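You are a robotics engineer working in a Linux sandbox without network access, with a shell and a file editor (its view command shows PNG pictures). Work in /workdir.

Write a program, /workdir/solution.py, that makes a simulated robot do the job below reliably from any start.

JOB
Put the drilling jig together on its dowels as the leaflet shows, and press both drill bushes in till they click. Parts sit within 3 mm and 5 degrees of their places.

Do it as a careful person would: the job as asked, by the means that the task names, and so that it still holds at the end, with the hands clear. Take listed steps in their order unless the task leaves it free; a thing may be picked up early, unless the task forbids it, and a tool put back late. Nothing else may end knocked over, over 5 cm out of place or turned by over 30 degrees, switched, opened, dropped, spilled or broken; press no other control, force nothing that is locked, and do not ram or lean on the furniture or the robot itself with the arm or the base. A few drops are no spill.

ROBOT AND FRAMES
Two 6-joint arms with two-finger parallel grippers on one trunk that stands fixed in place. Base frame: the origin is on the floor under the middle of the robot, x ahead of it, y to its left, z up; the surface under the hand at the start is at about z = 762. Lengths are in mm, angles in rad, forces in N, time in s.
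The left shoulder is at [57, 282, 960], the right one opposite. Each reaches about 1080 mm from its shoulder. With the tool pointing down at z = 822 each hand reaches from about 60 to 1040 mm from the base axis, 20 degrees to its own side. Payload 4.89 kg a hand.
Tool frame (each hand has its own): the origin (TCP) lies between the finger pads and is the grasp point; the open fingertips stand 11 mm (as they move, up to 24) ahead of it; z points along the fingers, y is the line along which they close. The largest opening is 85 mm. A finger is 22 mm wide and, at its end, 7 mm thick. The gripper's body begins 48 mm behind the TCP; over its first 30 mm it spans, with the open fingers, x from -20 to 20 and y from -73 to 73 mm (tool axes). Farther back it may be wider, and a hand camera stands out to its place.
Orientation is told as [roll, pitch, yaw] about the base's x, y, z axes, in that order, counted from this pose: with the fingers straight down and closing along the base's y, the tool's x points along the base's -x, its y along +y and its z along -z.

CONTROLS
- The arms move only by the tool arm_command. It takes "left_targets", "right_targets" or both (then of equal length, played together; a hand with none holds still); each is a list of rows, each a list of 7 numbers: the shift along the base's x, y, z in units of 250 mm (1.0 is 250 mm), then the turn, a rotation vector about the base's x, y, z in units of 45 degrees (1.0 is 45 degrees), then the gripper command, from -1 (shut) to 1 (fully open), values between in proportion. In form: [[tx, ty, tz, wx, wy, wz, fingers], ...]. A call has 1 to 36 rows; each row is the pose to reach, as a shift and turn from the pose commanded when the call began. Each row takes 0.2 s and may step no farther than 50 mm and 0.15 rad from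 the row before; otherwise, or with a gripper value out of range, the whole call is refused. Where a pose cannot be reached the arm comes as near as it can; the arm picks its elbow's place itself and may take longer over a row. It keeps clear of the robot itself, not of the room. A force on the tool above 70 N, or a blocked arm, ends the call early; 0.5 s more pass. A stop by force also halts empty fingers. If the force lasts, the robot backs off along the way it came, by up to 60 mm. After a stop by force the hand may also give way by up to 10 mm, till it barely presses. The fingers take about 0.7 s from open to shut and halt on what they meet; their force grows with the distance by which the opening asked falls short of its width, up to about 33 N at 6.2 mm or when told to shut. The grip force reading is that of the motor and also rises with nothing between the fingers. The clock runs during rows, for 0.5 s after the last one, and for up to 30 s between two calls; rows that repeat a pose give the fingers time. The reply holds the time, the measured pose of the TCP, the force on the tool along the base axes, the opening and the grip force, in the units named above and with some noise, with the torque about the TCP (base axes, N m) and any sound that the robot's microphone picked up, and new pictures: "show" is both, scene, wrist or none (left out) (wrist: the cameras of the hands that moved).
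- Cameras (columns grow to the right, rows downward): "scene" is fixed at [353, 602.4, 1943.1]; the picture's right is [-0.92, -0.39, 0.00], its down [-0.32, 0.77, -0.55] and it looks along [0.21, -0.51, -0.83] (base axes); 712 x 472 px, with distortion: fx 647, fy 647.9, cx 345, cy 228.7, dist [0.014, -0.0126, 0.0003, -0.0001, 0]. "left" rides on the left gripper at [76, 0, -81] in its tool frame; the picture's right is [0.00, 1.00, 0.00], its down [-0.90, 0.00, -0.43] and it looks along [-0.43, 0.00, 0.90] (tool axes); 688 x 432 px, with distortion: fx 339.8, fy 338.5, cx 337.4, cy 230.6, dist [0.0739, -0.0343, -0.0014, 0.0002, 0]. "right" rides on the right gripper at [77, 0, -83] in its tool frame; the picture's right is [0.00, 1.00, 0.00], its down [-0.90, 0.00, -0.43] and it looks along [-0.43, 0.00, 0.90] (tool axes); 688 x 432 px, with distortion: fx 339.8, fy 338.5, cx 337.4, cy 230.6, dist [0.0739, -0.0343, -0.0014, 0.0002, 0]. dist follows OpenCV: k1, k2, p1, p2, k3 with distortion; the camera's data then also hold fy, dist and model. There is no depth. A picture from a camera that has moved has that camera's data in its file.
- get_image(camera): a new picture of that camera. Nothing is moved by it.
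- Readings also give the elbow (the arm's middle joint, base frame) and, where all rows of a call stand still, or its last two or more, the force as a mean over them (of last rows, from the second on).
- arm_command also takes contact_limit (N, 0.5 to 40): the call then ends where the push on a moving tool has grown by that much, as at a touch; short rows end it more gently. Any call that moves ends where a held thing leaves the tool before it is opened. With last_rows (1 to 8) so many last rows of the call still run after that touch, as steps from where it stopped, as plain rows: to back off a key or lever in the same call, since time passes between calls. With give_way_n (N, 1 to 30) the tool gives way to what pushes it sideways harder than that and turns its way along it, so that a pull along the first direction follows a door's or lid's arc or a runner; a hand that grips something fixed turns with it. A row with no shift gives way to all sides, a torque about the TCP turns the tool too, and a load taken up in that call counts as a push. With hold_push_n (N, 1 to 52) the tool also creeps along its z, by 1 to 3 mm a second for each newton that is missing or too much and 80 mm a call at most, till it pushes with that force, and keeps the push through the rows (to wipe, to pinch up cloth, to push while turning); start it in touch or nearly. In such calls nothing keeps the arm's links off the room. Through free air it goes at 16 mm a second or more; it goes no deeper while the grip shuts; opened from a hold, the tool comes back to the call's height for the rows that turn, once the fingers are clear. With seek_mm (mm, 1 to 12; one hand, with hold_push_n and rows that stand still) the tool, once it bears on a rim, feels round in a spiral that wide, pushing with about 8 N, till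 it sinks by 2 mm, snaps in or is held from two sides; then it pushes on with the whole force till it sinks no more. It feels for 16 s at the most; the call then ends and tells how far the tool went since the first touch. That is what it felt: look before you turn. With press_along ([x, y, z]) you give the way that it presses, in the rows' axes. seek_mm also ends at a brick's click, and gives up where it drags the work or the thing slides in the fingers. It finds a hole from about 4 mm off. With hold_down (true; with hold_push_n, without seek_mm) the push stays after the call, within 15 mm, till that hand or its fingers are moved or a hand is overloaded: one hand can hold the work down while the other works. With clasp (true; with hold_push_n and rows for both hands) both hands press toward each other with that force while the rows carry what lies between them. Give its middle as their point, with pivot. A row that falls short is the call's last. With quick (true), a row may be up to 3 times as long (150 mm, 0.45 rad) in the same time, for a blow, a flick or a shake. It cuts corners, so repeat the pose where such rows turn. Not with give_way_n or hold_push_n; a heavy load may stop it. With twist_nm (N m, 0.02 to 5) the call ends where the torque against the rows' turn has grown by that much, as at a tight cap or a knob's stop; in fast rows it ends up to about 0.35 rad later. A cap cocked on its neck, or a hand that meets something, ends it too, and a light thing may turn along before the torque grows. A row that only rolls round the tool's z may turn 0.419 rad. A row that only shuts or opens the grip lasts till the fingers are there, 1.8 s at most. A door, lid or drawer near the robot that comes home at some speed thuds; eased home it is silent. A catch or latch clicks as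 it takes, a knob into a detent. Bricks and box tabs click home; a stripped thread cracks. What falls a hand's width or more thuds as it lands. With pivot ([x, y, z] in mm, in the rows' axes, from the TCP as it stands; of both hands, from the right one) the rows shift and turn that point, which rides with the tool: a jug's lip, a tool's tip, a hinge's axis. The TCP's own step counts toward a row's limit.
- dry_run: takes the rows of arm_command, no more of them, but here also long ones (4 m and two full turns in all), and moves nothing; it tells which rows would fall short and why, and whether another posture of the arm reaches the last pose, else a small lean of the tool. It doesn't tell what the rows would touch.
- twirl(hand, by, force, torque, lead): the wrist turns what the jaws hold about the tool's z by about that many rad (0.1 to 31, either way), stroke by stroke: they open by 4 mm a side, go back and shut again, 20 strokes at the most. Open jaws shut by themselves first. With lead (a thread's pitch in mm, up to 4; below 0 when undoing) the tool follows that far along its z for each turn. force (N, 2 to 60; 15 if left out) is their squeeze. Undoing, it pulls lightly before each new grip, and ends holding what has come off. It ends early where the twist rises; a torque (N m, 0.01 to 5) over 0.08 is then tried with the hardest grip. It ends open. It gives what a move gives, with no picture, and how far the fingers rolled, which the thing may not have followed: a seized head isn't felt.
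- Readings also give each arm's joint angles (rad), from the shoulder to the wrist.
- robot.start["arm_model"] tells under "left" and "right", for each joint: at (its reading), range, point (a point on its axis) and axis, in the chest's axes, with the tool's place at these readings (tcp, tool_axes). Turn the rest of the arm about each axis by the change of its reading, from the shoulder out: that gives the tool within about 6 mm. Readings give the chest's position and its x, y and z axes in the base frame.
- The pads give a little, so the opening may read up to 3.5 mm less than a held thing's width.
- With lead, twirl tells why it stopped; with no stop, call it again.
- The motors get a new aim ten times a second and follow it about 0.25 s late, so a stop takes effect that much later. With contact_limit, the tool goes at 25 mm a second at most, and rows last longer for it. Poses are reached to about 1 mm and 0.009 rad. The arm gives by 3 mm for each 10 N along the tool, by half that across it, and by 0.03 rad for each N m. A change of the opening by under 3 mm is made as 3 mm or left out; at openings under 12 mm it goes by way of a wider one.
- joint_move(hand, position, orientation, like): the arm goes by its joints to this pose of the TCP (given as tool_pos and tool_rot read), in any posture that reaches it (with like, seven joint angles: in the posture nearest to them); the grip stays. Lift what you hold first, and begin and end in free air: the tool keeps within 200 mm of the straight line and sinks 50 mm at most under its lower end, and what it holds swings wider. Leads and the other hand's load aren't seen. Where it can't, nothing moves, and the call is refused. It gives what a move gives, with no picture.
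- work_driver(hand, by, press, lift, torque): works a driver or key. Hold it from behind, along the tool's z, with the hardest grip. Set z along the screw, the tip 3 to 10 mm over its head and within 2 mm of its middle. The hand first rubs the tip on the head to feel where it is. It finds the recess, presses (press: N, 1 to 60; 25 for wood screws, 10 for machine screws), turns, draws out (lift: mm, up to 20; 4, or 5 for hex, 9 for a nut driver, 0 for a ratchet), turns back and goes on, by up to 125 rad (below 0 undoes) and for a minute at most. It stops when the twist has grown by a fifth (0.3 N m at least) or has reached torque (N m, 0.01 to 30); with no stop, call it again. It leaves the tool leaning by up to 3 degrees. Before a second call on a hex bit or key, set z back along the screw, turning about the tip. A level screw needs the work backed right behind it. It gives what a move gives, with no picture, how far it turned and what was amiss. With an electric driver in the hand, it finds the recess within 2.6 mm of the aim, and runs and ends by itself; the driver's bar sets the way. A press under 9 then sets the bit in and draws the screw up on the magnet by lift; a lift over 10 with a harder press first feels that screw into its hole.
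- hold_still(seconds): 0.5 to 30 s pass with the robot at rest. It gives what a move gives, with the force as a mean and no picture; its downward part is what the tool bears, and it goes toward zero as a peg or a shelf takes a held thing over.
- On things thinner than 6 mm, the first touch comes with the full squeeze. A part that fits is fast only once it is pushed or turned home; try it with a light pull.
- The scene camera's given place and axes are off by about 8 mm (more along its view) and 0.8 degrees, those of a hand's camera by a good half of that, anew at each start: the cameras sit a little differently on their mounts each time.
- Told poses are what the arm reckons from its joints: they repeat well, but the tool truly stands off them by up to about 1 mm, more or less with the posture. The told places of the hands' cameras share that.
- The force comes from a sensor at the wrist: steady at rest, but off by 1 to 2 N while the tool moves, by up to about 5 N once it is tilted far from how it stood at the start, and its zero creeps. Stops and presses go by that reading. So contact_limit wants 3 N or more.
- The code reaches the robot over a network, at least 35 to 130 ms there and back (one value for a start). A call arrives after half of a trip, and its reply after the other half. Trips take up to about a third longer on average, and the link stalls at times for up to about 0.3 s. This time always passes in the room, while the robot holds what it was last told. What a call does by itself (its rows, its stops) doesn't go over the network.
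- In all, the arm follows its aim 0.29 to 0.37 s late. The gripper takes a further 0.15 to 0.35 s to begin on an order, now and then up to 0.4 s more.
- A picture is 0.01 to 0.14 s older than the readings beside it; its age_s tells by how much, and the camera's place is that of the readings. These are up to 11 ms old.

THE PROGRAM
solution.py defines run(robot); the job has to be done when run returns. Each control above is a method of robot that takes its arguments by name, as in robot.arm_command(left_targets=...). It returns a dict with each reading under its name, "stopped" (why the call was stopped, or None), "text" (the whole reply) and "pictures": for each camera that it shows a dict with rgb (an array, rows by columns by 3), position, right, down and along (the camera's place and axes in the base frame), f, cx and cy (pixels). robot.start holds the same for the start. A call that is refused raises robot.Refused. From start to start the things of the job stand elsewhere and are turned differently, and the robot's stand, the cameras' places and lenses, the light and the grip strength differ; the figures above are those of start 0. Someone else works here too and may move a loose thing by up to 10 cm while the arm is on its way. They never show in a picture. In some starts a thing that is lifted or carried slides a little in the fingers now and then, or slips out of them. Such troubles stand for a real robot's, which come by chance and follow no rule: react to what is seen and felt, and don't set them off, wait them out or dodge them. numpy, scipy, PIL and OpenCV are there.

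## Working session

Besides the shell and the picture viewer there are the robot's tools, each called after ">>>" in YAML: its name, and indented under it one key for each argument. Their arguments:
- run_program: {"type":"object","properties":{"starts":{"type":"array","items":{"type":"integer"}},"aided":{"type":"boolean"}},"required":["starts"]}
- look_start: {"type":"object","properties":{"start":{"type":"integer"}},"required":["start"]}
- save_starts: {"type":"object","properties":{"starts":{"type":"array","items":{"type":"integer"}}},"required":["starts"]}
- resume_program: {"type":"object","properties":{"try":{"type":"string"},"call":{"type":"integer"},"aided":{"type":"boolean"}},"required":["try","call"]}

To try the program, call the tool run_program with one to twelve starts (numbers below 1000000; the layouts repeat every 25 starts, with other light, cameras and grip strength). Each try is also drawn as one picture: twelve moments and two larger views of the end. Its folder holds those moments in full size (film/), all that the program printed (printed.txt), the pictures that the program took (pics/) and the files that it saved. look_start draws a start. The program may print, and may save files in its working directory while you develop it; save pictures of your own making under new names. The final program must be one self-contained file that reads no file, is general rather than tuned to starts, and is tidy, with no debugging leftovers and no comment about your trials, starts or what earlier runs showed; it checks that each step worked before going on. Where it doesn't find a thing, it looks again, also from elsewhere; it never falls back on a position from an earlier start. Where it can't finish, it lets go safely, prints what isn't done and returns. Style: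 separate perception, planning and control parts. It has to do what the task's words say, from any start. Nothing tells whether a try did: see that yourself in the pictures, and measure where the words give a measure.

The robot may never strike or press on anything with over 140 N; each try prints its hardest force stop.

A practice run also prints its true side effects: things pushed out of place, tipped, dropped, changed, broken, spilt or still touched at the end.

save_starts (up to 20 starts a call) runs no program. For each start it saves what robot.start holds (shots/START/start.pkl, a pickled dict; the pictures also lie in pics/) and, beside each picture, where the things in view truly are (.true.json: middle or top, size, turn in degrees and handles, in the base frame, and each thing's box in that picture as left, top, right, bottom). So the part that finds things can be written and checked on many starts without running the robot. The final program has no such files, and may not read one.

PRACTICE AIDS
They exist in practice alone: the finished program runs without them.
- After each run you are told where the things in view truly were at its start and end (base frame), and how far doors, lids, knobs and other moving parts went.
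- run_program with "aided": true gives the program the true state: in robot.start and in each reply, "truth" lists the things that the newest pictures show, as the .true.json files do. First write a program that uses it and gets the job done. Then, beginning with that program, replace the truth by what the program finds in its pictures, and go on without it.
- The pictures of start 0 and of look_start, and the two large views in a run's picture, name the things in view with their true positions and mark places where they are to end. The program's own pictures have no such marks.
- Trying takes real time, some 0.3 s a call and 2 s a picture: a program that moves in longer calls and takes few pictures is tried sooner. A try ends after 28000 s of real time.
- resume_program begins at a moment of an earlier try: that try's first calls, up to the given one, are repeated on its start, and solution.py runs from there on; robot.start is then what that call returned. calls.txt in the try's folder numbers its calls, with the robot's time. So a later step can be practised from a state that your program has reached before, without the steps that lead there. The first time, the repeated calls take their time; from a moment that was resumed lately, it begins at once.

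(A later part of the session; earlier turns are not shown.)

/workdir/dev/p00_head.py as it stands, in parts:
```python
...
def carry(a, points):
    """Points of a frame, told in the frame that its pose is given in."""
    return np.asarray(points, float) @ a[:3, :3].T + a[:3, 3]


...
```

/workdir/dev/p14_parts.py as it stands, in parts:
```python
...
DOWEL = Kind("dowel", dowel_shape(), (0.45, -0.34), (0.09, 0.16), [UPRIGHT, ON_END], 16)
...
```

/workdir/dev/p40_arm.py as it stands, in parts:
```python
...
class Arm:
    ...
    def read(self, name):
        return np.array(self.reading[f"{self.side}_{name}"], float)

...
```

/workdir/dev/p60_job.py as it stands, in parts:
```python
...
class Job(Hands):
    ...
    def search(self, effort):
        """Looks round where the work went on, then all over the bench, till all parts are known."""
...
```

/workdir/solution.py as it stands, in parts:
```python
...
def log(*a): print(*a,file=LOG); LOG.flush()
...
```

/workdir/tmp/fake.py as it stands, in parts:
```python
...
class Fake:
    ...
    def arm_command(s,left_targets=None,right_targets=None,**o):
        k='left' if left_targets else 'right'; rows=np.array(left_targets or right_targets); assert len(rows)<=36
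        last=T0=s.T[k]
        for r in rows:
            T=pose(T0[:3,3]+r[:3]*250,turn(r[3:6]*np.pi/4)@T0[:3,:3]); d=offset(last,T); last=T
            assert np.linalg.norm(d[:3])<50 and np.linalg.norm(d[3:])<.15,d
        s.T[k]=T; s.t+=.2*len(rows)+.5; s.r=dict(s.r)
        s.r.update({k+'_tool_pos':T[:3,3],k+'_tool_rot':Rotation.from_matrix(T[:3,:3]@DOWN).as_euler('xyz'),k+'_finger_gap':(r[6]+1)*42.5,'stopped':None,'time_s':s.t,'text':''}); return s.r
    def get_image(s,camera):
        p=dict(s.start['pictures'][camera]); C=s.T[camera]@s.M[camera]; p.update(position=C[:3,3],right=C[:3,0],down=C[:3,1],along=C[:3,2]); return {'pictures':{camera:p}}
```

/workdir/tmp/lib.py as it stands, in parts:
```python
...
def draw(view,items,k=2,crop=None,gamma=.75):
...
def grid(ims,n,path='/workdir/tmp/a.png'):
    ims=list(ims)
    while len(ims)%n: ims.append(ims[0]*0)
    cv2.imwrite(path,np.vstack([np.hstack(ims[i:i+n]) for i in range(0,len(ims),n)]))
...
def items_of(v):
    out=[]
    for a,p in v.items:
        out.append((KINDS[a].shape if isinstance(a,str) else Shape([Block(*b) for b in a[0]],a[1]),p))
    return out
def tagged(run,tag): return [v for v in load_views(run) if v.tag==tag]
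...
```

```bash
cd /workdir && mkdir -p exp && cat > exp/base.py <<'EOF'
import numpy as np
from scipy.spatial.transform import Rotation
np.set_printoptions(precision=2,suppress=True,linewidth=200,floatmode='fixed')
class H:
    def __init__(s,robot,side='left'):
        s.r=robot; s.side=side; s.x=robot.start; s.p0=s.get('tool_pos'); s.cmd=np.zeros(3); s.g=-1
    def get(s,k): return np.array(s.x[f'{s.side}_{k}'],float)
    def go(s,d,w=(0,0,0),n=1,hold=1,**kw):
        d=np.array(d,float); w=np.array(w,float)
        rows=[list(np.r_[d*(k+1)/n/250,w*(k+1)/n/(np.pi/4),s.g]) for k in range(n)]
        s.x=s.r.arm_command(**{f'{s.side}_targets':rows+rows[-1:]*hold},**kw); s.cmd+=d
    def truth(s,near=None):
        t=s.r.get_image(camera=s.side).get('truth') or []
        t=[x for x in t if 'dowel' in x['name']]
        p=s.get('tool_pos'); x=min(t,key=lambda x:np.linalg.norm(np.array(x['centre'])-p))
        return f"{x['centre']} T{x['tilt']}"
    def show(s,tag='',tr=False):
        print(tag,'cmd',s.cmd,'pos',s.get('tool_pos')-s.p0,'F',s.get('contact_force'),'M',s.get('moment'),'rot',np.degrees(s.get('tool_rot')),(s.x['stopped'] or '')[:30],s.truth() if tr else '')
EOF
cat exp/base.py > solution.py; cat >> solution.py <<'EOF'
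def run(robot):
    h=H(robot); h.go((0,0,0)); h.show('0',True)
    for k in range(22):
        h.go((0,0,-1.2)); h.show(k,k%3==0)
        if h.get('contact_force')[2]>26: break
EOF
```

```text
(no output)
```

>>> resume_program:
  try: "011_start15"
  call: 170
  aided: true

```text
start 15: the program ran to its end; ended at 292 s after 32 calls; force stops 0; side effects: jig dowel3 is still touched; picture: runs/012_start15/film.png
truly, at the start (base frame, mm): backing pad middle [789.0, -212.0, 784.0], turned -109.0 degrees; backing pad middle [591.0, -165.0, 781.0], turned -76.0 degrees; long dowel middle [660.0, 310.0, 804.0], turned -90.0 degrees; long dowel middle [660.0, 268.0, 804.0], turned -90.0 degrees; long dowel middle [660.0, 226.0, 804.0], turned -90.0 degrees; long dowel middle [715.0, 310.0, 804.0], turned -90.0 degrees; long dowel middle [715.0, 268.0, 804.0], turned -90.0 degrees; long dowel middle [715.0, 226.0, 804.0], turned -90.0 degrees; long fence middle [872.0, 110.0, 789.0], turned 92.0 degrees; short guide middle [805.0, 329.0, 789.0], turned -124.0 degrees; end stop middle [619.0, 166.0, 789.0], turned -104.0 degrees; bush bridge middle [907.0, -258.0, 779.0], turned 75.0 degrees; drill bush middle [605.0, -235.0, 784.0], turned 101.0 degrees; drill bush middle [645.0, -245.0, 787.0], turned -90.0 degrees; jig base middle [715.0, 30.0, 786.0], turned -90.0 degrees; drilling jig board middle [750.0, 30.0, 778.0], turned -90.0 degrees
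truly, at the end (base frame, mm): backing pad middle [715.0, -55.0, 800.0], turned -90.0 degrees; backing pad middle [715.0, 100.0, 800.0], turned -90.0 degrees; long dowel middle [660.0, 310.0, 804.0], turned -90.0 degrees; long dowel middle [660.0, 268.0, 804.0], turned -90.0 degrees; long dowel middle [660.0, 226.0, 804.0], turned -90.0 degrees; long dowel middle [748.0, 154.0, 816.0], turned -105.0 degrees; long dowel middle [748.0, 100.0, 812.0], turned -30.0 degrees; long dowel middle [747.0, -60.0, 812.0], turned -30.0 degrees; long fence middle [872.0, 110.0, 789.0], turned 92.0 degrees; short guide middle [805.0, 329.0, 789.0], turned -124.0 degrees; end stop middle [619.0, 166.0, 789.0], turned -104.0 degrees; drill bush middle [605.0, -235.0, 784.0], turned 101.0 degrees; drill bush middle [645.0, -245.0, 787.0], turned -90.0 degrees; drilling jig board middle [750.0, 30.0, 778.0], turned -90.0 degrees; jig base middle [715.0, 30.0, 786.0], turned -90.0 degrees; drilling jig leaflet middle [990.0, 30.0, 905.0], turned -90.0 degrees
truly, parts that move: extraction switch turns from 0 (shut) to 90 (open) degrees: 0 at the start, 0 to 0 on the way, 0 at the end
0] pos [-0.10  0.00 -4.70] F [ 0.90 -0.20  0.80] M [0.04 0.09 0.00] rot [ -0.29  -0.40 -15.01]  [748.0, 154.0, 826.0] T1
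4 cmd [ 0.00  0.00 -6.00] pos [-0.10  0.00 -5.20] F [ 0.50 -0.50  2.00] M [0.08 0.08 0.00] rot [ -0.29  -0.40 -15.01]  
5 cmd [ 0.00  0.00 -7.20] pos [-0.10  0.00 -5.20] F [ 0.10 -0.10  5.10] M [0.04 0.14 0.01] rot [ -0.29  -0.40 -15.01]  
6 cmd [ 0.00  0.00 -8.40] pos [-0.10 -0.10 -5.40] F [-0.70  0.20  7.00] M [0.05 0.12 0.00] rot [ -0.29  -0.40 -15.01]  [748.0, 154.0, 826.0] T1
7 cmd [ 0.00  0.00 -9.60] pos [-0.10 -0.10 -5.40] F [-0.90  0.30  8.70] M [ 0.05  0.19 -0.01] rot [ -0.29  -0.40 -15.01]  
8 cmd [  0.00   0.00 -10.80] pos [ 0.00 -0.10 -5.50] F [-1.30  0.30 10.80] M [0.09 0.19 0.00] rot [ -0.29  -0.40 -15.01]  
9 cmd [  0.00   0.00 -12.00] pos [ 0.40 -0.10 -6.50] F [-0.80 -0.10 11.00] M [0.08 0.16 0.00] rot [ -0.29  -0.52 -15.01]  [748.0, 154.0, 825.0] T1
10 cmd [  0.00   0.00 -13.20] pos [ 0.30 -0.30 -7.60] F [ 0.60  0.60 11.40] M [0.13 0.03 0.01] rot [ -0.23  -0.57 -15.01]  
11 cmd [  0.00   0.00 -14.40] pos [ 0.50 -0.40 -7.90] F [-1.40  0.20 11.90] M [0.11 0.17 0.01] rot [ -0.29  -0.40 -15.01]  
12 cmd [  0.00   0.00 -15.60] pos [ 0.50 -0.10 -9.60] F [ 0.00 -1.40 12.10] M [-0.01  0.10  0.00] rot [ -0.40  -0.63 -15.01]  [748.0, 154.0, 821.0] T1
13 cmd [  0.00   0.00 -16.80] pos [ 0.60 -0.20 -9.60] F [-2.10  0.70 15.00] M [0.02 0.19 0.00] rot [ -0.29  -0.52 -15.01]  
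14 cmd [  0.00   0.00 -18.00] pos [ 0.40 -0.20 -9.70] F [ 0.80 -0.70 16.40] M [0.05 0.07 0.00] rot [ -0.34  -0.80 -15.01]  
15 cmd [  0.00   0.00 -19.20] pos [ 0.60 -0.20 -9.70] F [-2.80  0.90 18.60] M [0.06 0.21 0.00] rot [ -0.29  -0.52 -15.01]  [748.0, 154.0, 821.0] T1
16 cmd [  0.00   0.00 -20.40] pos [ 0.50 -0.20 -9.80] F [ 0.10 -0.20 20.20] M [0.04 0.15 0.01] rot [ -0.29  -0.80 -15.01]  
17 cmd [  0.00   0.00 -21.60] pos [  0.70  -0.30 -10.00] F [-1.40  0.40 21.50] M [0.06 0.21 0.02] rot [ -0.17  -0.57 -15.01]  
18 cmd [  0.00   0.00 -22.80] pos [  0.50  -0.50 -11.90] F [-0.20 -0.30 20.80] M [0.05 0.14 0.00] rot [ -0.29  -0.80 -15.01]  [748.0, 154.0, 819.0] T0
19 cmd [  0.00   0.00 -24.00] pos [  0.40  -0.30 -13.30] F [-0.60 -0.70 21.00] M [0.11 0.08 0.01] rot [ -0.29  -0.80 -15.01]  
20 cmd [  0.00   0.00 -25.20] pos [  0.40  -0.30 -13.70] F [-0.70 -0.60 21.20] M [0.11 0.09 0.01] rot [ -0.29  -0.80 -15.01]  
21 cmd [  0.00   0.00 -26.40] pos [  0.40  -0.40 -15.20] F [-0.50 -0.50 21.20] M [0.08 0.11 0.01] rot [ -0.29  -0.80 -15.01]  [748.0, 154.0, 816.0] T1
```

```bash
cd /workdir && cat > tmp/callat.py <<'EOF'
import sys,re
run,step=sys.argv[1],sys.argv[2]
t=[float(l.split()[-1]) for l in open(f'runs/{run}/log.txt') if l.startswith(f'STEP {step} try 0')][0]
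C=[l.split() for l in open(f'runs/{run}/calls.txt')]
im=[int(c[0]) for c in C if float(c[1])>t+1 and c[3]=='get_image']
print(run,step,im[2]+2)
EOF
python tmp/callat.py 011_start15 4; python tmp/callat.py 011_start15 7; python tmp/callat.py 011_start7 7;  python tmp/callat.py 011_start4 4; python tmp/callat.py 011_start1 3; python tmp/callat.py 011_start13 3
for a in "15 7" "7 7" "1 3" "13 3"; do set -- $a; grep -A7 "STEP $2 try 0" runs/011_start$1/log.txt | cut -c1-170; done
cat exp/base.py > solution.py; cat >> solution.py <<'EOF'
def run(robot):
    side='left' if robot.start['left_finger_gap']<20 else 'right'
    h=H(robot,side); h.go((0,0,0)); h.show('0',True)
    h.go((0,0,-3))
    for k in range(22):
        h.go((0,0,-2)); print(k,(h.get('tool_pos')-h.p0),h.get('contact_force'),h.truth())
        if h.get('contact_force')[2]>40 or h.get('tool_pos')[2]-h.p0[2]<-24: break
EOF
```

```text
011_start15 4 170
011_start15 7 417
011_start7 7 248
011_start4 4 170
011_start1 3 145
011_start13 3 145
STEP 7 try 0 t 622
  take dowel left lean 2 skew 0 cost 0.3 merit 0.49 [1.6 0.2 0.1 0.2 0.1 0.1] at [-54.0 237.0   5.0] TRUE[-2.2  0.9  1.1] T0
   gap 9.9 F [0.8 0.3 0.3] off [ 0.3  0.3  0.0 -0.2  0.2 -0.0]
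   held sup 0.81 n 62 [1.0 0.0 0.1 1.3] TRUE[-1.0  0.1  0.9] T1  home True lean 0
   jig sup 0.74 n 544 [-0.0  0.1  0.1 -0.0 -0.0 -0.0]
   aligned [-0.1  0.3 18.6 -0.0  0.0  0.1] entry [0.0 0.0]
   down h 11.9 [0.4 0.1] F [0.6 0.1 1.3] LIM TRUE[-0.5  0.0 13.0] T0
   more h 8.1 [ 1.0 -0.4] F [0.7 0.0 0.9] LIM TRUE[-0.5  0.0  9.0] T0
STEP 7 try 0 t 378
  take dowel left lean 1 skew 0 cost 0.3 merit 0.43 [ 1.7  0.2  0.2  0.2  0.1 -0.0] at [-56.0 237.0   5.0] TRUE[-1.5  0.6  1.0] T0
   gap 10.1 F [-0.1  1.0  0.6] off [ 0.4  0.6  0.1  0.1 -0.1  0.0]
   held sup 0.82 n 62 [ 0.4 -0.0 -0.1  0.6] TRUE[-1.1 -0.3  0.5] T1  home True lean 0
   jig sup 0.77 n 573 [-0.1 -0.1  0.1  0.0 -0.0 -0.1]
   aligned [ 0.4  0.3 18.3 -0.0 -0.1  0.2] entry [0.0 0.0]
   down h 12.5 [ 0.9 -0.1] F [-0.7 -0.2  1.5] LIM TRUE[-0.5  0.0 14.0] T0
   more h 6.7 [ 1.4 -0.1] F [-2.7  1.4 20.7]  TRUE[0.5 0.0 9.0] T0
STEP 3 try 0 t 216
  take dowel left lean 0 skew 0 cost 0.3 merit 0.55 [1.0 0.7 0.1 0.1 0.0 0.0] at [ -1.0 197.0   6.0] TRUE[0.4 0.3 0.1] T0
   gap 9.9 F [ 0.3 -0.3  0.5] off [-0.5 -0.3  0.1 -0.2 -0.0  0.0]
   held sup 0.77 n 40 [-6.1  0.1 -4.9 18.0] TRUE[-5.2  0.9 -4.4] T0  home True lean 0
   held sup 0.57 n 40 [ 0.0 -0.0 -0.0  0.0] TRUE[ 2.8  1.7 -5.5] T18  home True lean 18
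   jig sup 0.88 n 645 [ 0.4 -0.5 -0.3  0.0  0.0  0.0]
   aligned [ 0.3  0.3 21.2 -0.1  0.3 -0.4] entry [0.0 0.0]
   down h 21.1 [0.7 0.4] F [-0.0  0.3  1.1] LIM TRUE[ 4.5  2.0 15.0] T19
STEP 3 try 0 t 197
  take dowel left lean 15 skew 0 cost 0.8 merit 0.38 [ 0.5  0.8  0.1 -0.0  0.0 -0.0] at [-56.0 279.0   6.0] TRUE[-0.5  0.6  0.2] T0
   gap 10.1 F [0.6 0.8 0.7] off [-0.1 -0.2  0.2 -0.1 -0.1  0.1]
   held sup 0.79 n 72 [-0.5  0.0 -0.3 -0.3] TRUE[-1.2  0.2  0.1] T0  home True lean 15
   jig sup 0.89 n 447 [-0.0  0.1 -0.1  0.0  0.0 -0.0]
   aligned [ 0.4 -0.3 18.8 -0.1 -0.3  0.2] entry [0.0 0.0]
   down h 12.9 [ 0.7 -0.0] F [0.3 0.0 1.2] LIM TRUE[-0.5  0.0 13.0] T0
   more h 9.6 [1.0 0.0] F [-3.2  1.9 21.2]  TRUE[-0.5  0.0  9.0] T0
```

>>> resume_program:
  try: "011_start15"
  call: 170
  aided: true

```text
start 15: the program ran to its end; ended at 287 s after 37 calls; force stops 0; side effects: jig dowel3 is still touched; picture: runs/013_start15/film.png
truly, at the start (base frame, mm): backing pad middle [789.0, -212.0, 784.0], turned -109.0 degrees; backing pad middle [591.0, -165.0, 781.0], turned -76.0 degrees; long dowel middle [660.0, 310.0, 804.0], turned -90.0 degrees; long dowel middle [660.0, 268.0, 804.0], turned -90.0 degrees; long dowel middle [660.0, 226.0, 804.0], turned -90.0 degrees; long dowel middle [715.0, 310.0, 804.0], turned -90.0 degrees; long dowel middle [715.0, 268.0, 804.0], turned -90.0 degrees; long dowel middle [715.0, 226.0, 804.0], turned -90.0 degrees; long fence middle [872.0, 110.0, 789.0], turned 92.0 degrees; short guide middle [805.0, 329.0, 789.0], turned -124.0 degrees; end stop middle [619.0, 166.0, 789.0], turned -104.0 degrees; bush bridge middle [907.0, -258.0, 779.0], turned 75.0 degrees; drill bush middle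 [605.0, -235.0, 784.0], turned 101.0 degrees; drill bush middle [645.0, -245.0, 787.0], turned -90.0 degrees; jig base middle [715.0, 30.0, 786.0], turned -90.0 degrees; drilling jig board middle [750.0, 30.0, 778.0], turned -90.0 degrees
truly, at the end (base frame, mm): backing pad middle [715.0, -55.0, 800.0], turned -90.0 degrees; backing pad middle [715.0, 100.0, 800.0], turned -90.0 degrees; long dowel middle [660.0, 310.0, 804.0], turned -90.0 degrees; long dowel middle [660.0, 268.0, 804.0], turned -90.0 degrees; long dowel middle [660.0, 226.0, 804.0], turned -90.0 degrees; long dowel middle [748.0, 153.0, 812.0], turned -105.0 degrees; long dowel middle [748.0, 100.0, 812.0], turned -30.0 degrees; long dowel middle [747.0, -60.0, 812.0], turned -30.0 degrees; long fence middle [872.0, 110.0, 789.0], turned 92.0 degrees; short guide middle [805.0, 329.0, 789.0], turned -124.0 degrees; end stop middle [619.0, 166.0, 789.0], turned -104.0 degrees; drill bush middle [605.0, -235.0, 784.0], turned 101.0 degrees; drill bush middle [645.0, -245.0, 787.0], turned -90.0 degrees; drilling jig board middle [750.0, 30.0, 778.0], turned -90.0 degrees; jig base middle [715.0, 30.0, 786.0], turned -90.0 degrees; drilling jig leaflet middle [990.0, 30.0, 905.0], turned -90.0 degrees
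0 cmd [0.00 0.00 0.00] pos [-0.10  0.00  0.10] F [ 0.70 -0.40  0.70] M [0.06 0.11 0.02] rot [ -0.29  -0.40 -15.01]  [748.0, 154.0, 831.0] T1
0 [ 0.00  0.10 -5.00] [0.60 0.00 0.40] [748.0, 154.0, 826.0] T1
1 [ 0.00  0.10 -5.20] [0.80 0.00 2.60] [748.0, 154.0, 826.0] T1
2 [ 0.00  0.10 -5.30] [-0.80  0.50  7.30] [748.0, 154.0, 826.0] T1
3 [ 0.10  0.10 -5.40] [-1.10  0.40 10.80] [748.0, 154.0, 826.0] T1
4 [ 0.30 -0.20 -6.90] [-0.60  0.50 12.30] [748.0, 154.0, 824.0] T1
5 [ 0.30 -0.50 -9.60] [-1.40  0.20 11.70] [748.0, 154.0, 821.0] T1
6 [ 0.30 -0.50 -9.70] [-2.20  1.00 14.20] [748.0, 154.0, 821.0] T1
7 [ 0.30 -0.40 -9.80] [-1.90 -1.00 18.50] [748.0, 154.0, 821.0] T1
8 [ 0.50 -0.60 -9.90] [-3.70  1.00 21.80] [748.0, 154.0, 821.0] T1
9 [  0.60  -0.30 -12.40] [-0.30 -0.30 21.30] [748.0, 154.0, 819.0] T1
10 [  0.20  -0.40 -14.20] [ 0.10 -0.60 21.00] [748.0, 154.0, 817.0] T1
11 [  0.30  -0.50 -16.30] [ 0.20 -0.40 21.50] [748.0, 154.0, 815.0] T1
12 [  0.60  -0.30 -17.50] [-2.30 -0.90 21.70] [748.0, 154.0, 814.0] T1
13 [  0.70  -0.50 -19.40] [-1.80  1.90 22.60] [748.0, 153.0, 812.0] T1
14 [  0.70  -0.50 -20.30] [-0.60 -0.10 24.20] [748.0, 153.0, 812.0] T1
15 [  0.70  -0.50 -23.20] [ 0.10 -0.80 22.70] [748.0, 153.0, 812.0] T1
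16 [  0.70  -0.60 -25.00] [-0.70 -0.10 24.60] [748.0, 153.0, 812.0] T1
```

```bash
cd /workdir && python - <<'EOF'
import re,glob
for d in sorted(glob.glob('runs/011_start*')):
    L=open(d+'/log.txt').read().splitlines()
    for i,l in enumerate(L):
        if l.startswith('  take'): tk=l
        if l.startswith('   held'):
            v=[float(x) for x in re.search(r'\[(.*?)\]',l).group(1).split()]
            m=re.search(r'TRUE\[(.*?)\] T(\d+)',l)
            e=[float(x) for x in m.group(1).split()] if m else [0]
            if (max(map(abs,v))>2 or max(map(abs,e))>2) and L[i-1].startswith('   gap'): print(d[-2:],' '.join(tk.split()[1:6]),l[8:130])
EOF
cat > tmp/t12.py <<'EOF'
from lib import *
V=tagged('011_start1','held')
ims=[]
for i in (4,5,6,7):
    v=V[i]; ims.append(draw(v,items_of(v)+[(DOWEL.shape,v.tool@v.before,(0,0,255))],3,(carry(v.tool@v.before,(0,0,0)),70)))
V=tagged('011_start4','held')
for i in (10,11,12,13):
    v=V[i]; ims.append(draw(v,items_of(v)+[(DOWEL.shape,v.tool@v.before,(0,0,255))],3,(carry(v.tool@v.before,(0,0,0)),70)))
grid(ims,4)
EOF
cd tmp && python t12.py
```

```text
t0 backing pad left lean 16 sup 0.88 n 132 [-0.2  0.0  3.4  1.0] TRUE[0.2 1.4 0.6] T0  home True lean 0
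t1 dowel right lean 2 skew sup 0.68 n 60 [-1.0  0.0 -0.1 -2.1] TRUE[-0.2  0.5  0.5] T2  home True lean 0
t1 dowel left lean 0 skew sup 0.77 n 40 [-6.1  0.1 -4.9 18.0] TRUE[-5.2  0.9 -4.4] T0  home True lean 0
13 long fence right lean 37 sup 0.51 n 196 [-3.3  0.0 -1.0  1.5] TRUE[ 0.2 -2.0  0.3] T2  home True lean 30
13 end stop left lean 14 sup 0.87 n 202 [ 0.5  0.1  4.0 -0.0] TRUE[ 0.1  0.4 -0.3] T0  home True lean 0
t3 backing pad right lean 16 sup 0.29 n 188 [-2.0  0.0 -0.3 -2.8] TRUE[-0.2 -1.2 -1.7] T10  home True lean 30
t3 dowel left lean 0 skew sup 0.87 n 58 [ 2.8 -0.1 -3.3 -2.5] TRUE[ 3.3  0.0 -2.5] T0  home True lean 0
t3 dowel left lean 0 skew sup 0.85 n 60 [ 2.2 -0.1 -3.3 -2.0] TRUE[ 2.1 -0.1 -1.9] T0  home True lean 0
t3 long fence right lean 0 sup 0.83 n 56 [ 6.5  0.0  0.0 -0.6] TRUE[-0.2  6.6  0.3] T0  home True lean 0
t3 long fence right lean 45 sup 0.97 n 76 [ 0.1  0.1 -0.1  0.0] TRUE[ -1.1  -0.8 -22.6] T90 TOUCHED home False lean 45
t3 long fence right lean 60 sup 0.75 n 66 [11.4 -0.1  9.7  3.0] TRUE[-0.1  6.8  2.3] T179  home True lean 30
t4 dowel left lean 6 skew sup 0.77 n 34 [-7.2 -0.1 -2.8 23.0] TRUE[ -6.2   1.8 -13.4] T3  home True lean 0
t4 dowel left lean 0 skew sup 0.81 n 58 [-0.1  0.0 -0.1 -0.1] TRUE[-3.1  0.4 -9.7] T9  home True lean 0
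```

View /workdir/tmp/a.png

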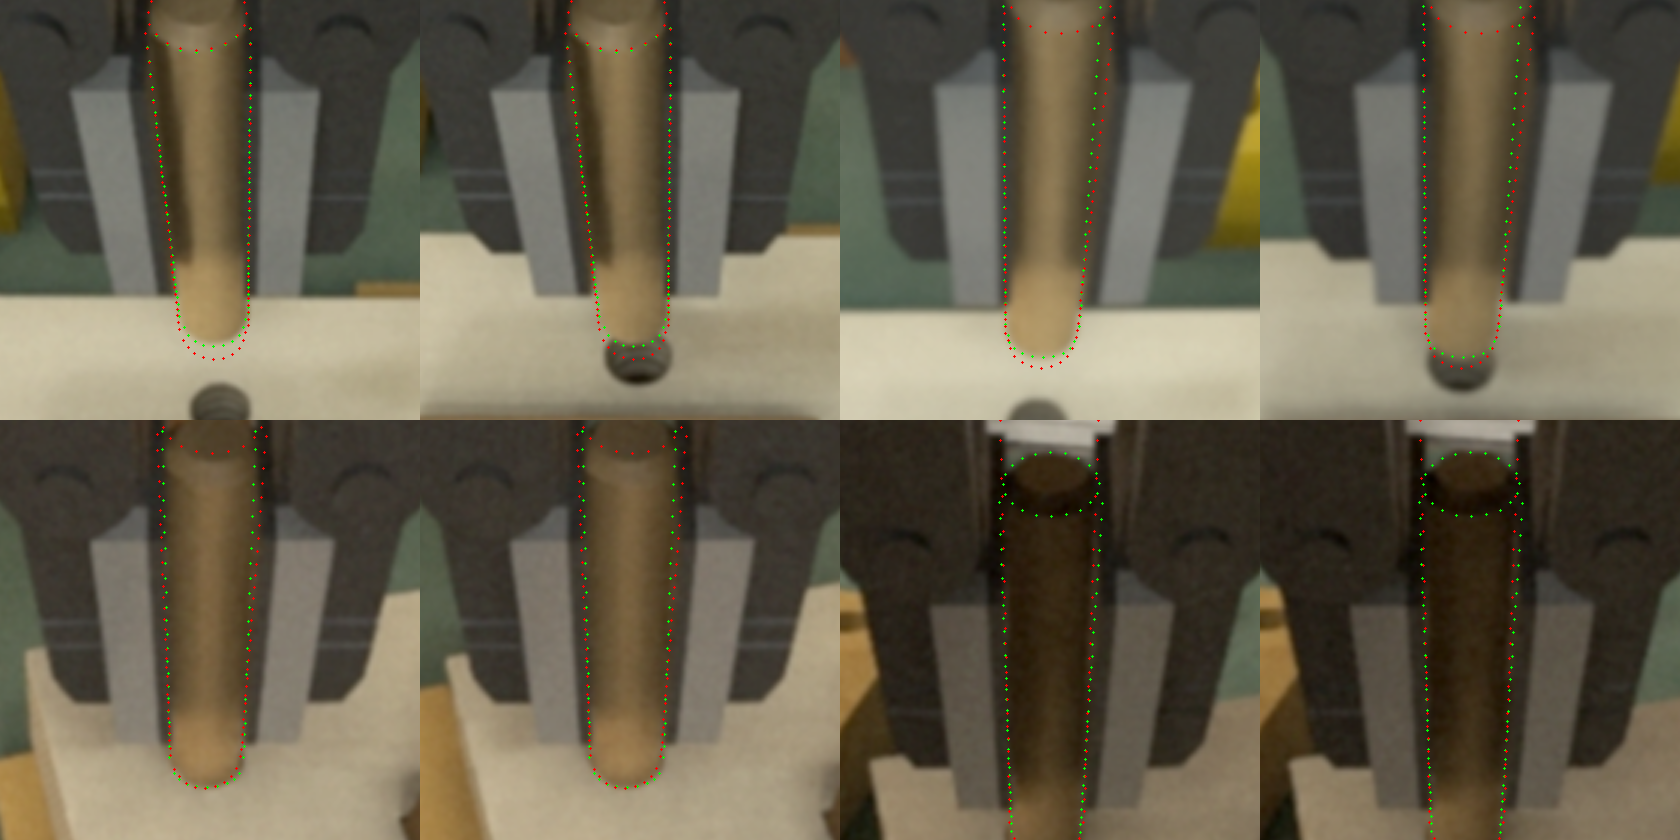

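```bash
cd /workdir && sed -n 172,182p runs/011_start15/calls.txt; cat exp/base.py > solution.py; cat >> solution.py <<'EOF'
def run(robot):
    side='left'
    h=H(robot,side); h.go((0,0,0)); h.show('0',True)
    for k in range(22):
        h.go((0,0,-1.5)); print(k,(h.get('tool_pos')-h.p0),h.get('contact_force'),h.get('moment'),np.degrees(h.get('tool_rot')),h.get('finger_gap'),h.truth())
        if h.get('contact_force')[2]>36: break
EOF
```

```text
172 270.4 s arm_command
173 271.3 s arm_command
174 272.6 s arm_command
175 273.9 s arm_command
176 275.7 s arm_command
177 277.5 s arm_command
178 279.1 s arm_command
179 280.0 s arm_command
180 281.1 s arm_command
181 283.9 s arm_command
182 284.8 s arm_command
```

>>> resume_program:
  try: "011_start15"
  call: 177
  aided: true

```text
start 15: the program ran to its end; ended at 299 s after 38 calls; force stops 0; side effects: jig dowel3 is still touched; picture: runs/014_start15/film.png
truly, at the start (base frame, mm): backing pad middle [789.0, -212.0, 784.0], turned -109.0 degrees; backing pad middle [591.0, -165.0, 781.0], turned -76.0 degrees; long dowel middle [660.0, 310.0, 804.0], turned -90.0 degrees; long dowel middle [660.0, 268.0, 804.0], turned -90.0 degrees; long dowel middle [660.0, 226.0, 804.0], turned -90.0 degrees; long dowel middle [715.0, 310.0, 804.0], turned -90.0 degrees; long dowel middle [715.0, 268.0, 804.0], turned -90.0 degrees; long dowel middle [715.0, 226.0, 804.0], turned -90.0 degrees; long fence middle [872.0, 110.0, 789.0], turned 92.0 degrees; short guide middle [805.0, 329.0, 789.0], turned -124.0 degrees; end stop middle [619.0, 166.0, 789.0], turned -104.0 degrees; bush bridge middle [907.0, -258.0, 779.0], turned 75.0 degrees; drill bush middle [605.0, -235.0, 784.0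], turned 101.0 degrees; drill bush middle [645.0, -245.0, 787.0], turned -90.0 degrees; jig base middle [715.0, 30.0, 786.0], turned -90.0 degrees; drilling jig board middle [750.0, 30.0, 778.0], turned -90.0 degrees
truly, at the end (base frame, mm): backing pad middle [714.0, -55.0, 800.0], turned -90.0 degrees; backing pad middle [715.0, 100.0, 800.0], turned -90.0 degrees; long dowel middle [660.0, 310.0, 804.0], turned -90.0 degrees; long dowel middle [660.0, 268.0, 804.0], turned -90.0 degrees; long dowel middle [660.0, 226.0, 804.0], turned -90.0 degrees; long dowel middle [749.0, 153.0, 816.0], turned -105.0 degrees; long dowel middle [747.0, 100.0, 812.0], turned -30.0 degrees; long dowel middle [747.0, -60.0, 812.0], turned -30.0 degrees; long fence middle [872.0, 110.0, 789.0], turned 92.0 degrees; short guide middle [805.0, 329.0, 789.0], turned -124.0 degrees; end stop middle [619.0, 166.0, 789.0], turned -104.0 degrees; drill bush middle [605.0, -235.0, 784.0], turned 101.0 degrees; drill bush middle [645.0, -245.0, 787.0], turned -90.0 degrees; drilling jig board middle [750.0, 30.0, 778.0], turned -90.0 degrees; jig base middle [715.0, 30.0, 786.0], turned -90.0 degrees; drilling jig leaflet middle [990.0, 30.0, 905.0], turned -90.0 degrees
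0 cmd [0.00 0.00 0.00] pos [-0.10  0.00  0.10] F [ 0.70 -0.50  0.20] M [0.06 0.10 0.01] rot [  0.11  -0.17 -15.01]  [748.0, 154.0, 821.0] T2
0 [-0.30 -0.10 -1.60] [ 0.10 -0.10  2.10] [0.02 0.02 0.00] [  0.11  -0.17 -15.01] 0.0 [748.0, 154.0, 821.0] T2
1 [-0.30 -0.10 -1.60] [-0.60  0.10  5.00] [0.01 0.02 0.00] [  0.11  -0.17 -15.01] 0.0 [748.0, 154.0, 821.0] T2
2 [-0.20 -0.20 -1.60] [-0.70  0.20  7.10] [0.04 0.07 0.00] [  0.11  -0.17 -15.01] 0.0 [748.0, 154.0, 821.0] T2
3 [ 0.10 -0.30 -1.70] [-1.00  0.30 10.70] [0.03 0.06 0.00] [  0.11  -0.29 -15.01] 0.0 [748.0, 154.0, 821.0] T2
4 [ 0.90 -0.40 -1.80] [-0.60  0.10 12.60] [0.03 0.08 0.01] [  0.06  -0.40 -15.01] 0.0 [748.0, 154.0, 821.0] T3
5 [ 0.70 -0.30 -1.90] [ 0.70 -0.20 14.40] [0.01 0.02 0.01] [  0.23  -0.23 -15.01] 0.0 [748.0, 154.0, 821.0] T2
6 [ 1.30 -0.40 -2.10] [ 0.90 -0.50 17.60] [0.03 0.07 0.00] [  0.23  -0.23 -15.01] 0.0 [749.0, 154.0, 821.0] T3
7 [ 1.40 -0.40 -2.10] [ 0.40 -0.20 19.80] [0.02 0.06 0.00] [  0.23  -0.29 -15.01] 0.0 [749.0, 154.0, 821.0] T3
8 [ 1.70 -0.30 -3.40] [ 0.70 -0.40 21.00] [0.04 0.05 0.01] [  0.23  -0.29 -15.01] 0.0 [749.0, 154.0, 820.0] T4
9 [ 1.90 -0.30 -3.90] [-0.30 -0.20 22.70] [0.01 0.09 0.02] [  0.23  -0.29 -15.01] 0.0 [749.0, 153.0, 819.0] T4
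10 [ 1.70 -1.00 -4.60] [ 0.70 -0.70 23.90] [0.08 0.13 0.02] [  0.23  -0.40 -15.01] 0.0 [749.0, 153.0, 819.0] T4
11 [ 1.60 -0.30 -4.90] [-0.60 -0.50 27.00] [0.06 0.12 0.01] [  0.23  -0.40 -15.01] 0.0 [749.0, 154.0, 818.0] T4
12 [ 1.60 -0.50 -5.20] [-2.20 -0.30 29.20] [0.06 0.19 0.05] [  0.23  -0.34 -14.90] 0.0 [749.0, 153.0, 818.0] T4
13 [ 1.70 -1.00 -5.40] [-2.60 -0.70 30.90] [0.12 0.19 0.05] [  0.23  -0.40 -14.90] 0.0 [749.0, 153.0, 818.0] T4
14 [ 1.50 -1.20 -5.80] [-2.10 -1.00 33.00] [0.06 0.17 0.04] [  0.23  -0.40 -14.90] 0.0 [749.0, 153.0, 817.0] T4
15 [ 1.30 -1.30 -6.40] [-3.60 -0.50 34.20] [0.10 0.16 0.06] [  0.23  -0.40 -14.90] 0.0 [749.0, 153.0, 817.0] T4
16 [ 1.10 -1.00 -6.90] [-2.80 -0.90 36.00] [0.07 0.15 0.04] [  0.23  -0.52 -14.90] 0.0 [749.0, 153.0, 816.0] T3
17 [ 1.10 -1.40 -7.60] [-4.20 -0.30 38.30] [0.10 0.20 0.08] [  0.23  -0.52 -14.90] 0.0 [749.0, 153.0, 816.0] T3
```

```bash
cd /workdir && head -2 runs/012_start15/calls.txt; tail -1 runs/012_start15/calls.txt; grep -h "take" runs/011_start*/log.txt | awk '{for(i=1;i<=NF;i++) if($i=="merit" && $(i+1)<0.45) print}' | cut -c1-170 | awk '!s[substr($0,1,45)]++'; cat > tmp/t12.py <<'EOF'
from lib import *
ims=[]
for run,name,k in (('011_start7','long fence',0),('011_start3','backing pad',1),('011_start3','backing pad',4),('011_start19','long fence',0)):
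    V=[v for v in tagged(run,'take') if v.items[0][0]==name]
    v=V[k]; ims.append(draw(v,items_of(v),1))
grid(ims,2)
EOF
cd tmp && python t12.py
```

```text
1 2.6 s arm_command
2 5.1 s arm_command
202 291.6 s get_image
  take dowel right lean 45 skew 0 cost 4.6 merit 0.35 [-0.0 -1.2 -0.7  1.2 -0.0 -0.0] at [ 33.0 -31.0   5.0] TRUE[ 0.9 -1.0  0.2] T90
  take dowel right lean 45 skew 0 cost 5.7 merit 0.36 [-0.0 -1.5 -1.8 -0.1 -0.0  0.0] at [  64.0 -132.0   -9.0] TRUE[-29.1  41.0  23.0] T0
  take dowel left lean 15 skew 0 cost 0.8 merit 0.38 [ 0.5  0.8  0.1 -0.0  0.0 -0.0] at [-56.0 279.0   6.0] TRUE[-0.5  0.6  0.2] T0
  take dowel left lean 0 skew 0 cost 0.3 merit 0.42 [-0.0  0.1 -0.0 -0.3 -0.0 -0.0] at [ -0.0 238.0   6.0] TRUE[-0.2  0.1  0.2] T0
  take dowel left lean 0 skew 0 cost 0.4 merit 0.42 [0.4 1.6 0.0 0.0 0.0 0.0] at [-57.0 280.0   6.0] TRUE[-0.8  0.1  0.1] T0
  take long fence left lean 45 skew 0 cost 10.7 merit 0.25 [ 0.0  0.1 -0.7  0.0 -0.2  0.1] at [-150.0  135.0  -23.0] TRUE[ 0.8 -0.1  0.2] T90
  take long fence left lean 30 skew 0 cost 10.9 merit 0.43 [ 0.0  0.1 -0.3  0.0 -0.1 -0.1] at [-146.0  103.0  -23.0] TRUE[-0.9 32.5  0.4] T90
  take backing pad right lean 15 skew -0.2 cost 4.3 merit 0.32 [ 0.5 -1.0  0.3 -0.1  0.4  1.2] at [ 197.0 -290.0  -17.0] TRUE[-0.2  0.0 -0.6] T19
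  take backing pad right lean 14 skew -0.2 cost 4.3 merit 0.35 [ 0.1 -1.0  0.3 -0.1  0.3  0.7] at [ 197.0 -290.0  -19.0] TRUE[-0.9  0.1  0.6] T19
  take backing pad right lean 16 skew -0.2 cost 4.3 merit 0.36 [ 0.2 -0.6  0.2 -0.2  0.2  0.6] at [ 198.0 -290.0  -18.0] TRUE[-1.1  0.2 -0.0] T19
  take dowel right lean 0 skew 0 cost 0.3 merit 0.42 [ 0.4 -0.3  0.0  0.0  0.0 -0.0] at [-56.0 196.0   5.0] TRUE[0.6 0.0 0.4] T0
  take dowel right lean 1 skew 0 cost 0.4 merit 0.43 [ 0.0  0.3  0.0  0.2  0.0 -0.0] at [-55.0 238.0   5.0] TRUE[1.2 0.2 0.9] T0
  take long fence right lean 45 skew 0 cost 10.6 merit 0.38 [ 0.0  0.3  0.1  0.0 -0.0 -0.1] at [  8.0 -25.0  25.0] TRUE[-1.3 22.8  0.6] T90
  take dowel left lean 1 skew 0 cost 0.3 merit 0.03 [-0.0 -0.2 -0.0 -0.0  0.0  0.0] at [-55.0 237.0   6.0] TRUE[  84.7 -112.8   22.3] T9
  take dowel right lean 0 skew 0 cost 0.4 merit 0.43 [-0.0 -0.9 -0.0  0.1 -0.0 -0.0] at [-56.0 196.0   6.0] TRUE[-0.1  1.0  0.4] T0
  take long fence right lean 30 skew 0 cost 2.5 merit 0.24 [ 1.0 -0.5  0.5  0.0 -0.1  0.1] at [151.0  19.0 -10.0] TRUE[-0.2 -0.0 -0.1] T0
```

View /workdir/tmp/a.png

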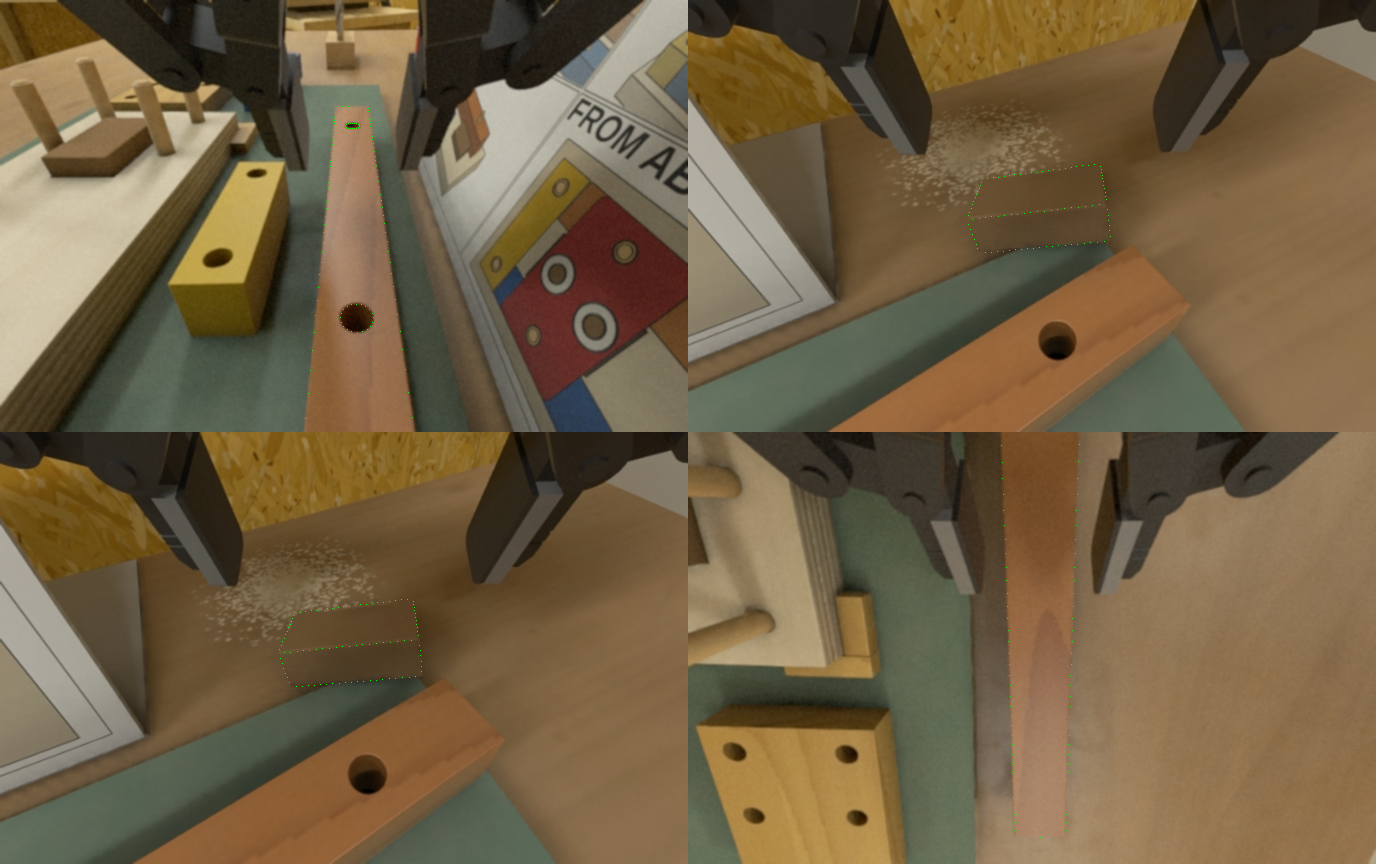

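```bash
cd /workdir && awk '/STEP 8 try 0/,/STEP 8 try 3/' runs/011_start19/log.txt | cut -c1-200; echo; awk '/STEP 2 try 0/,/STEP 2 try 3/' runs/011_start0/log.txt | cut -c1-160 | head -24;  awk '/STEP 7 try 0/,/STEP 7 try 2/' runs/011_start0/log.txt | cut -c1-160 | head; awk '/STEP 7 try 9/,/END/' runs/011_start0/log.txt | cut -c1-160 | head -20
```

```text
STEP 8 try 0 t 415
  take long fence left lean 45 skew 0 cost 10.7 merit 0.25 [ 0.0  0.1 -0.7  0.0 -0.2  0.1] at [-150.0  135.0  -23.0] TRUE[ 0.8 -0.1  0.2] T90
TROUBLE the long fence isn't where it was
STEP 8 try 1 t 424
  spot long fence 0.62 [-147.0  103.0  -26.0] [1.0 0.0 0.1]
  take long fence left lean 46 skew 0 cost 10.7 merit 0.58 [ 0.0 -0.3  0.4  0.0 -0.0 -0.0] at [-147.0  103.0  -26.0] TRUE[-2.6 32.2  2.7] T90
   gap 30.0 F [-4.5 -1.2 -0.9] off [ 0.1  0.4 -0.2 -0.1  0.1 -0.1]
TROUBLE there is no free way for the left hand
STEP 8 try 2 t 449
  stock long fence 0.5 [-146.0  103.0  -23.0]
  take long fence left lean 30 skew 0 cost 10.9 merit 0.43 [ 0.0  0.1 -0.3  0.0 -0.1 -0.1] at [-146.0  103.0  -23.0] TRUE[-0.9 32.5  0.4] T90
   gap 30.0 F [ 1.1 -0.5  1.1] off [ 0.5  0.1 -0.3 -0.0 -0.1 -0.1]
TROUBLE there is no free way for the left hand
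STEP 8 try 3 t 484

STEP 2 try 0 t 169
  take dowel right lean 0 skew 0 cost 0.3 merit 0.52 [ 1.0  0.2  0.1 -0.1  0.0  0.0] at [-55.0 195.0   6.0] TRUE[0.2 0.1 0.3] T0
   gap 10.0 F [-0.0 -0.8 -1.2] off [-0.0  0.4 -0.2 -0.0  0.1  0.1]
TROUBLE the dowel slipped out of the fingers
STEP 2 try 1 t 198
  stock end stop 0.9 [98.0  0.0 -9.0]
  stock bush bridge 0.85 [ 143.0 -225.0  -18.0]
  spot dowel 0.37 [ 33.0 -31.0   5.0] [-0.3  0.9 -0.0]
  take dowel right lean 45 skew 0 cost 4.6 merit 0.35 [-0.0 -1.2 -0.7  1.2 -0.0 -0.0] at [ 33.0 -31.0   5.0] TRUE[ 0.9 -1.0  0.2] T90
TROUBLE the dowel isn't where it was
STEP 2 try 2 t 223
  stock long fence 0.9 [150.0  20.0  -9.0]
  stock end stop 0.91 [98.0 -0.0 -9.0]
  spot dowel 0.66 [ 193.0 -127.0  -28.0] [-0.0  1.0  0.1]
  take dowel right lean 0 skew 0 cost 0.4 merit 0.49 [ 0.3  0.2  0.0 -0.1  0.0 -0.0] at [-55.0 237.0   6.0] TRUE[0.6 0.9 0.1] T0
   gap 10.0 F [-0.4  0.1 -1.1] off [ 0.4  0.5  0.1 -0.1 -0.1  0.3]
   held sup 0.70 n 66 [-0.3  0.0 -0.1 -0.6] TRUE[ 0.4  0.3 -0.0] T0  home True lean 0
   jig sup 0.87 n 413 [-0.2  0.1  0.1  0.0 -0.0  0.0]
   aligned [ 0.0  0.7 19.1  0.2  0.2  0.1] entry [0.0 0.0]
   down h -0.1 [0.4 0.2] F [-2.2 -0.3  6.3]  TRUE[0.5 1.0 0.0] T1
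   press 8 h 0.7 [ 0.2 -0.1] F [-0.9  0.1  0.4] LIM TRUE[0.5 1.0 0.0] T0
   jig sup 0.90 n 280 [ 0.0  0.2  0.1  0.0 -0.0  0.1]
   check 0.75 n 66 [-0.2 -0.0 -0.0 -0.4 -0.9  0.0] TRUE[0.5 1.0 0.0] T0
STEP 3 try 0 t 279
STEP 7 try 0 t 449
TROUBLE the dowel can't be grasped where it lies
STEP 7 try 1 t 449
  stock bush bridge 0.9 [ 143.0 -225.0  -18.0]
  stock dowel 0.36 [ 194.0 -127.0  -28.0]
  spot dowel 0.43 [  63.0 -130.0  -12.0] [-0.0  1.0 -0.0]
TROUBLE the dowel can't be grasped where it lies
STEP 7 try 2 t 473
STEP 7 try 9 t 684
  stock bush bridge 0.91 [ 143.0 -225.0  -18.0]
  stock dowel 0.31 [ 198.0 -134.0  -32.0]
  spot dowel 0.46 [  64.0 -132.0   -9.0] [0.0 1.0 0.0]
  take dowel right lean 45 skew 0 cost 5.7 merit 0.36 [-0.0 -1.5 -1.8 -0.1 -0.0  0.0] at [  64.0 -132.0   -9.0] TRUE[-29.1  41.0  23.0] T0
   gap 0.0 F [-1.5 -0.7  0.7] off [-0.4 -0.0 -0.5  0.0 -0.0  0.1]
TROUBLE the fingers didn't close on the dowel as they should
GAVE UP
END 735.2
```

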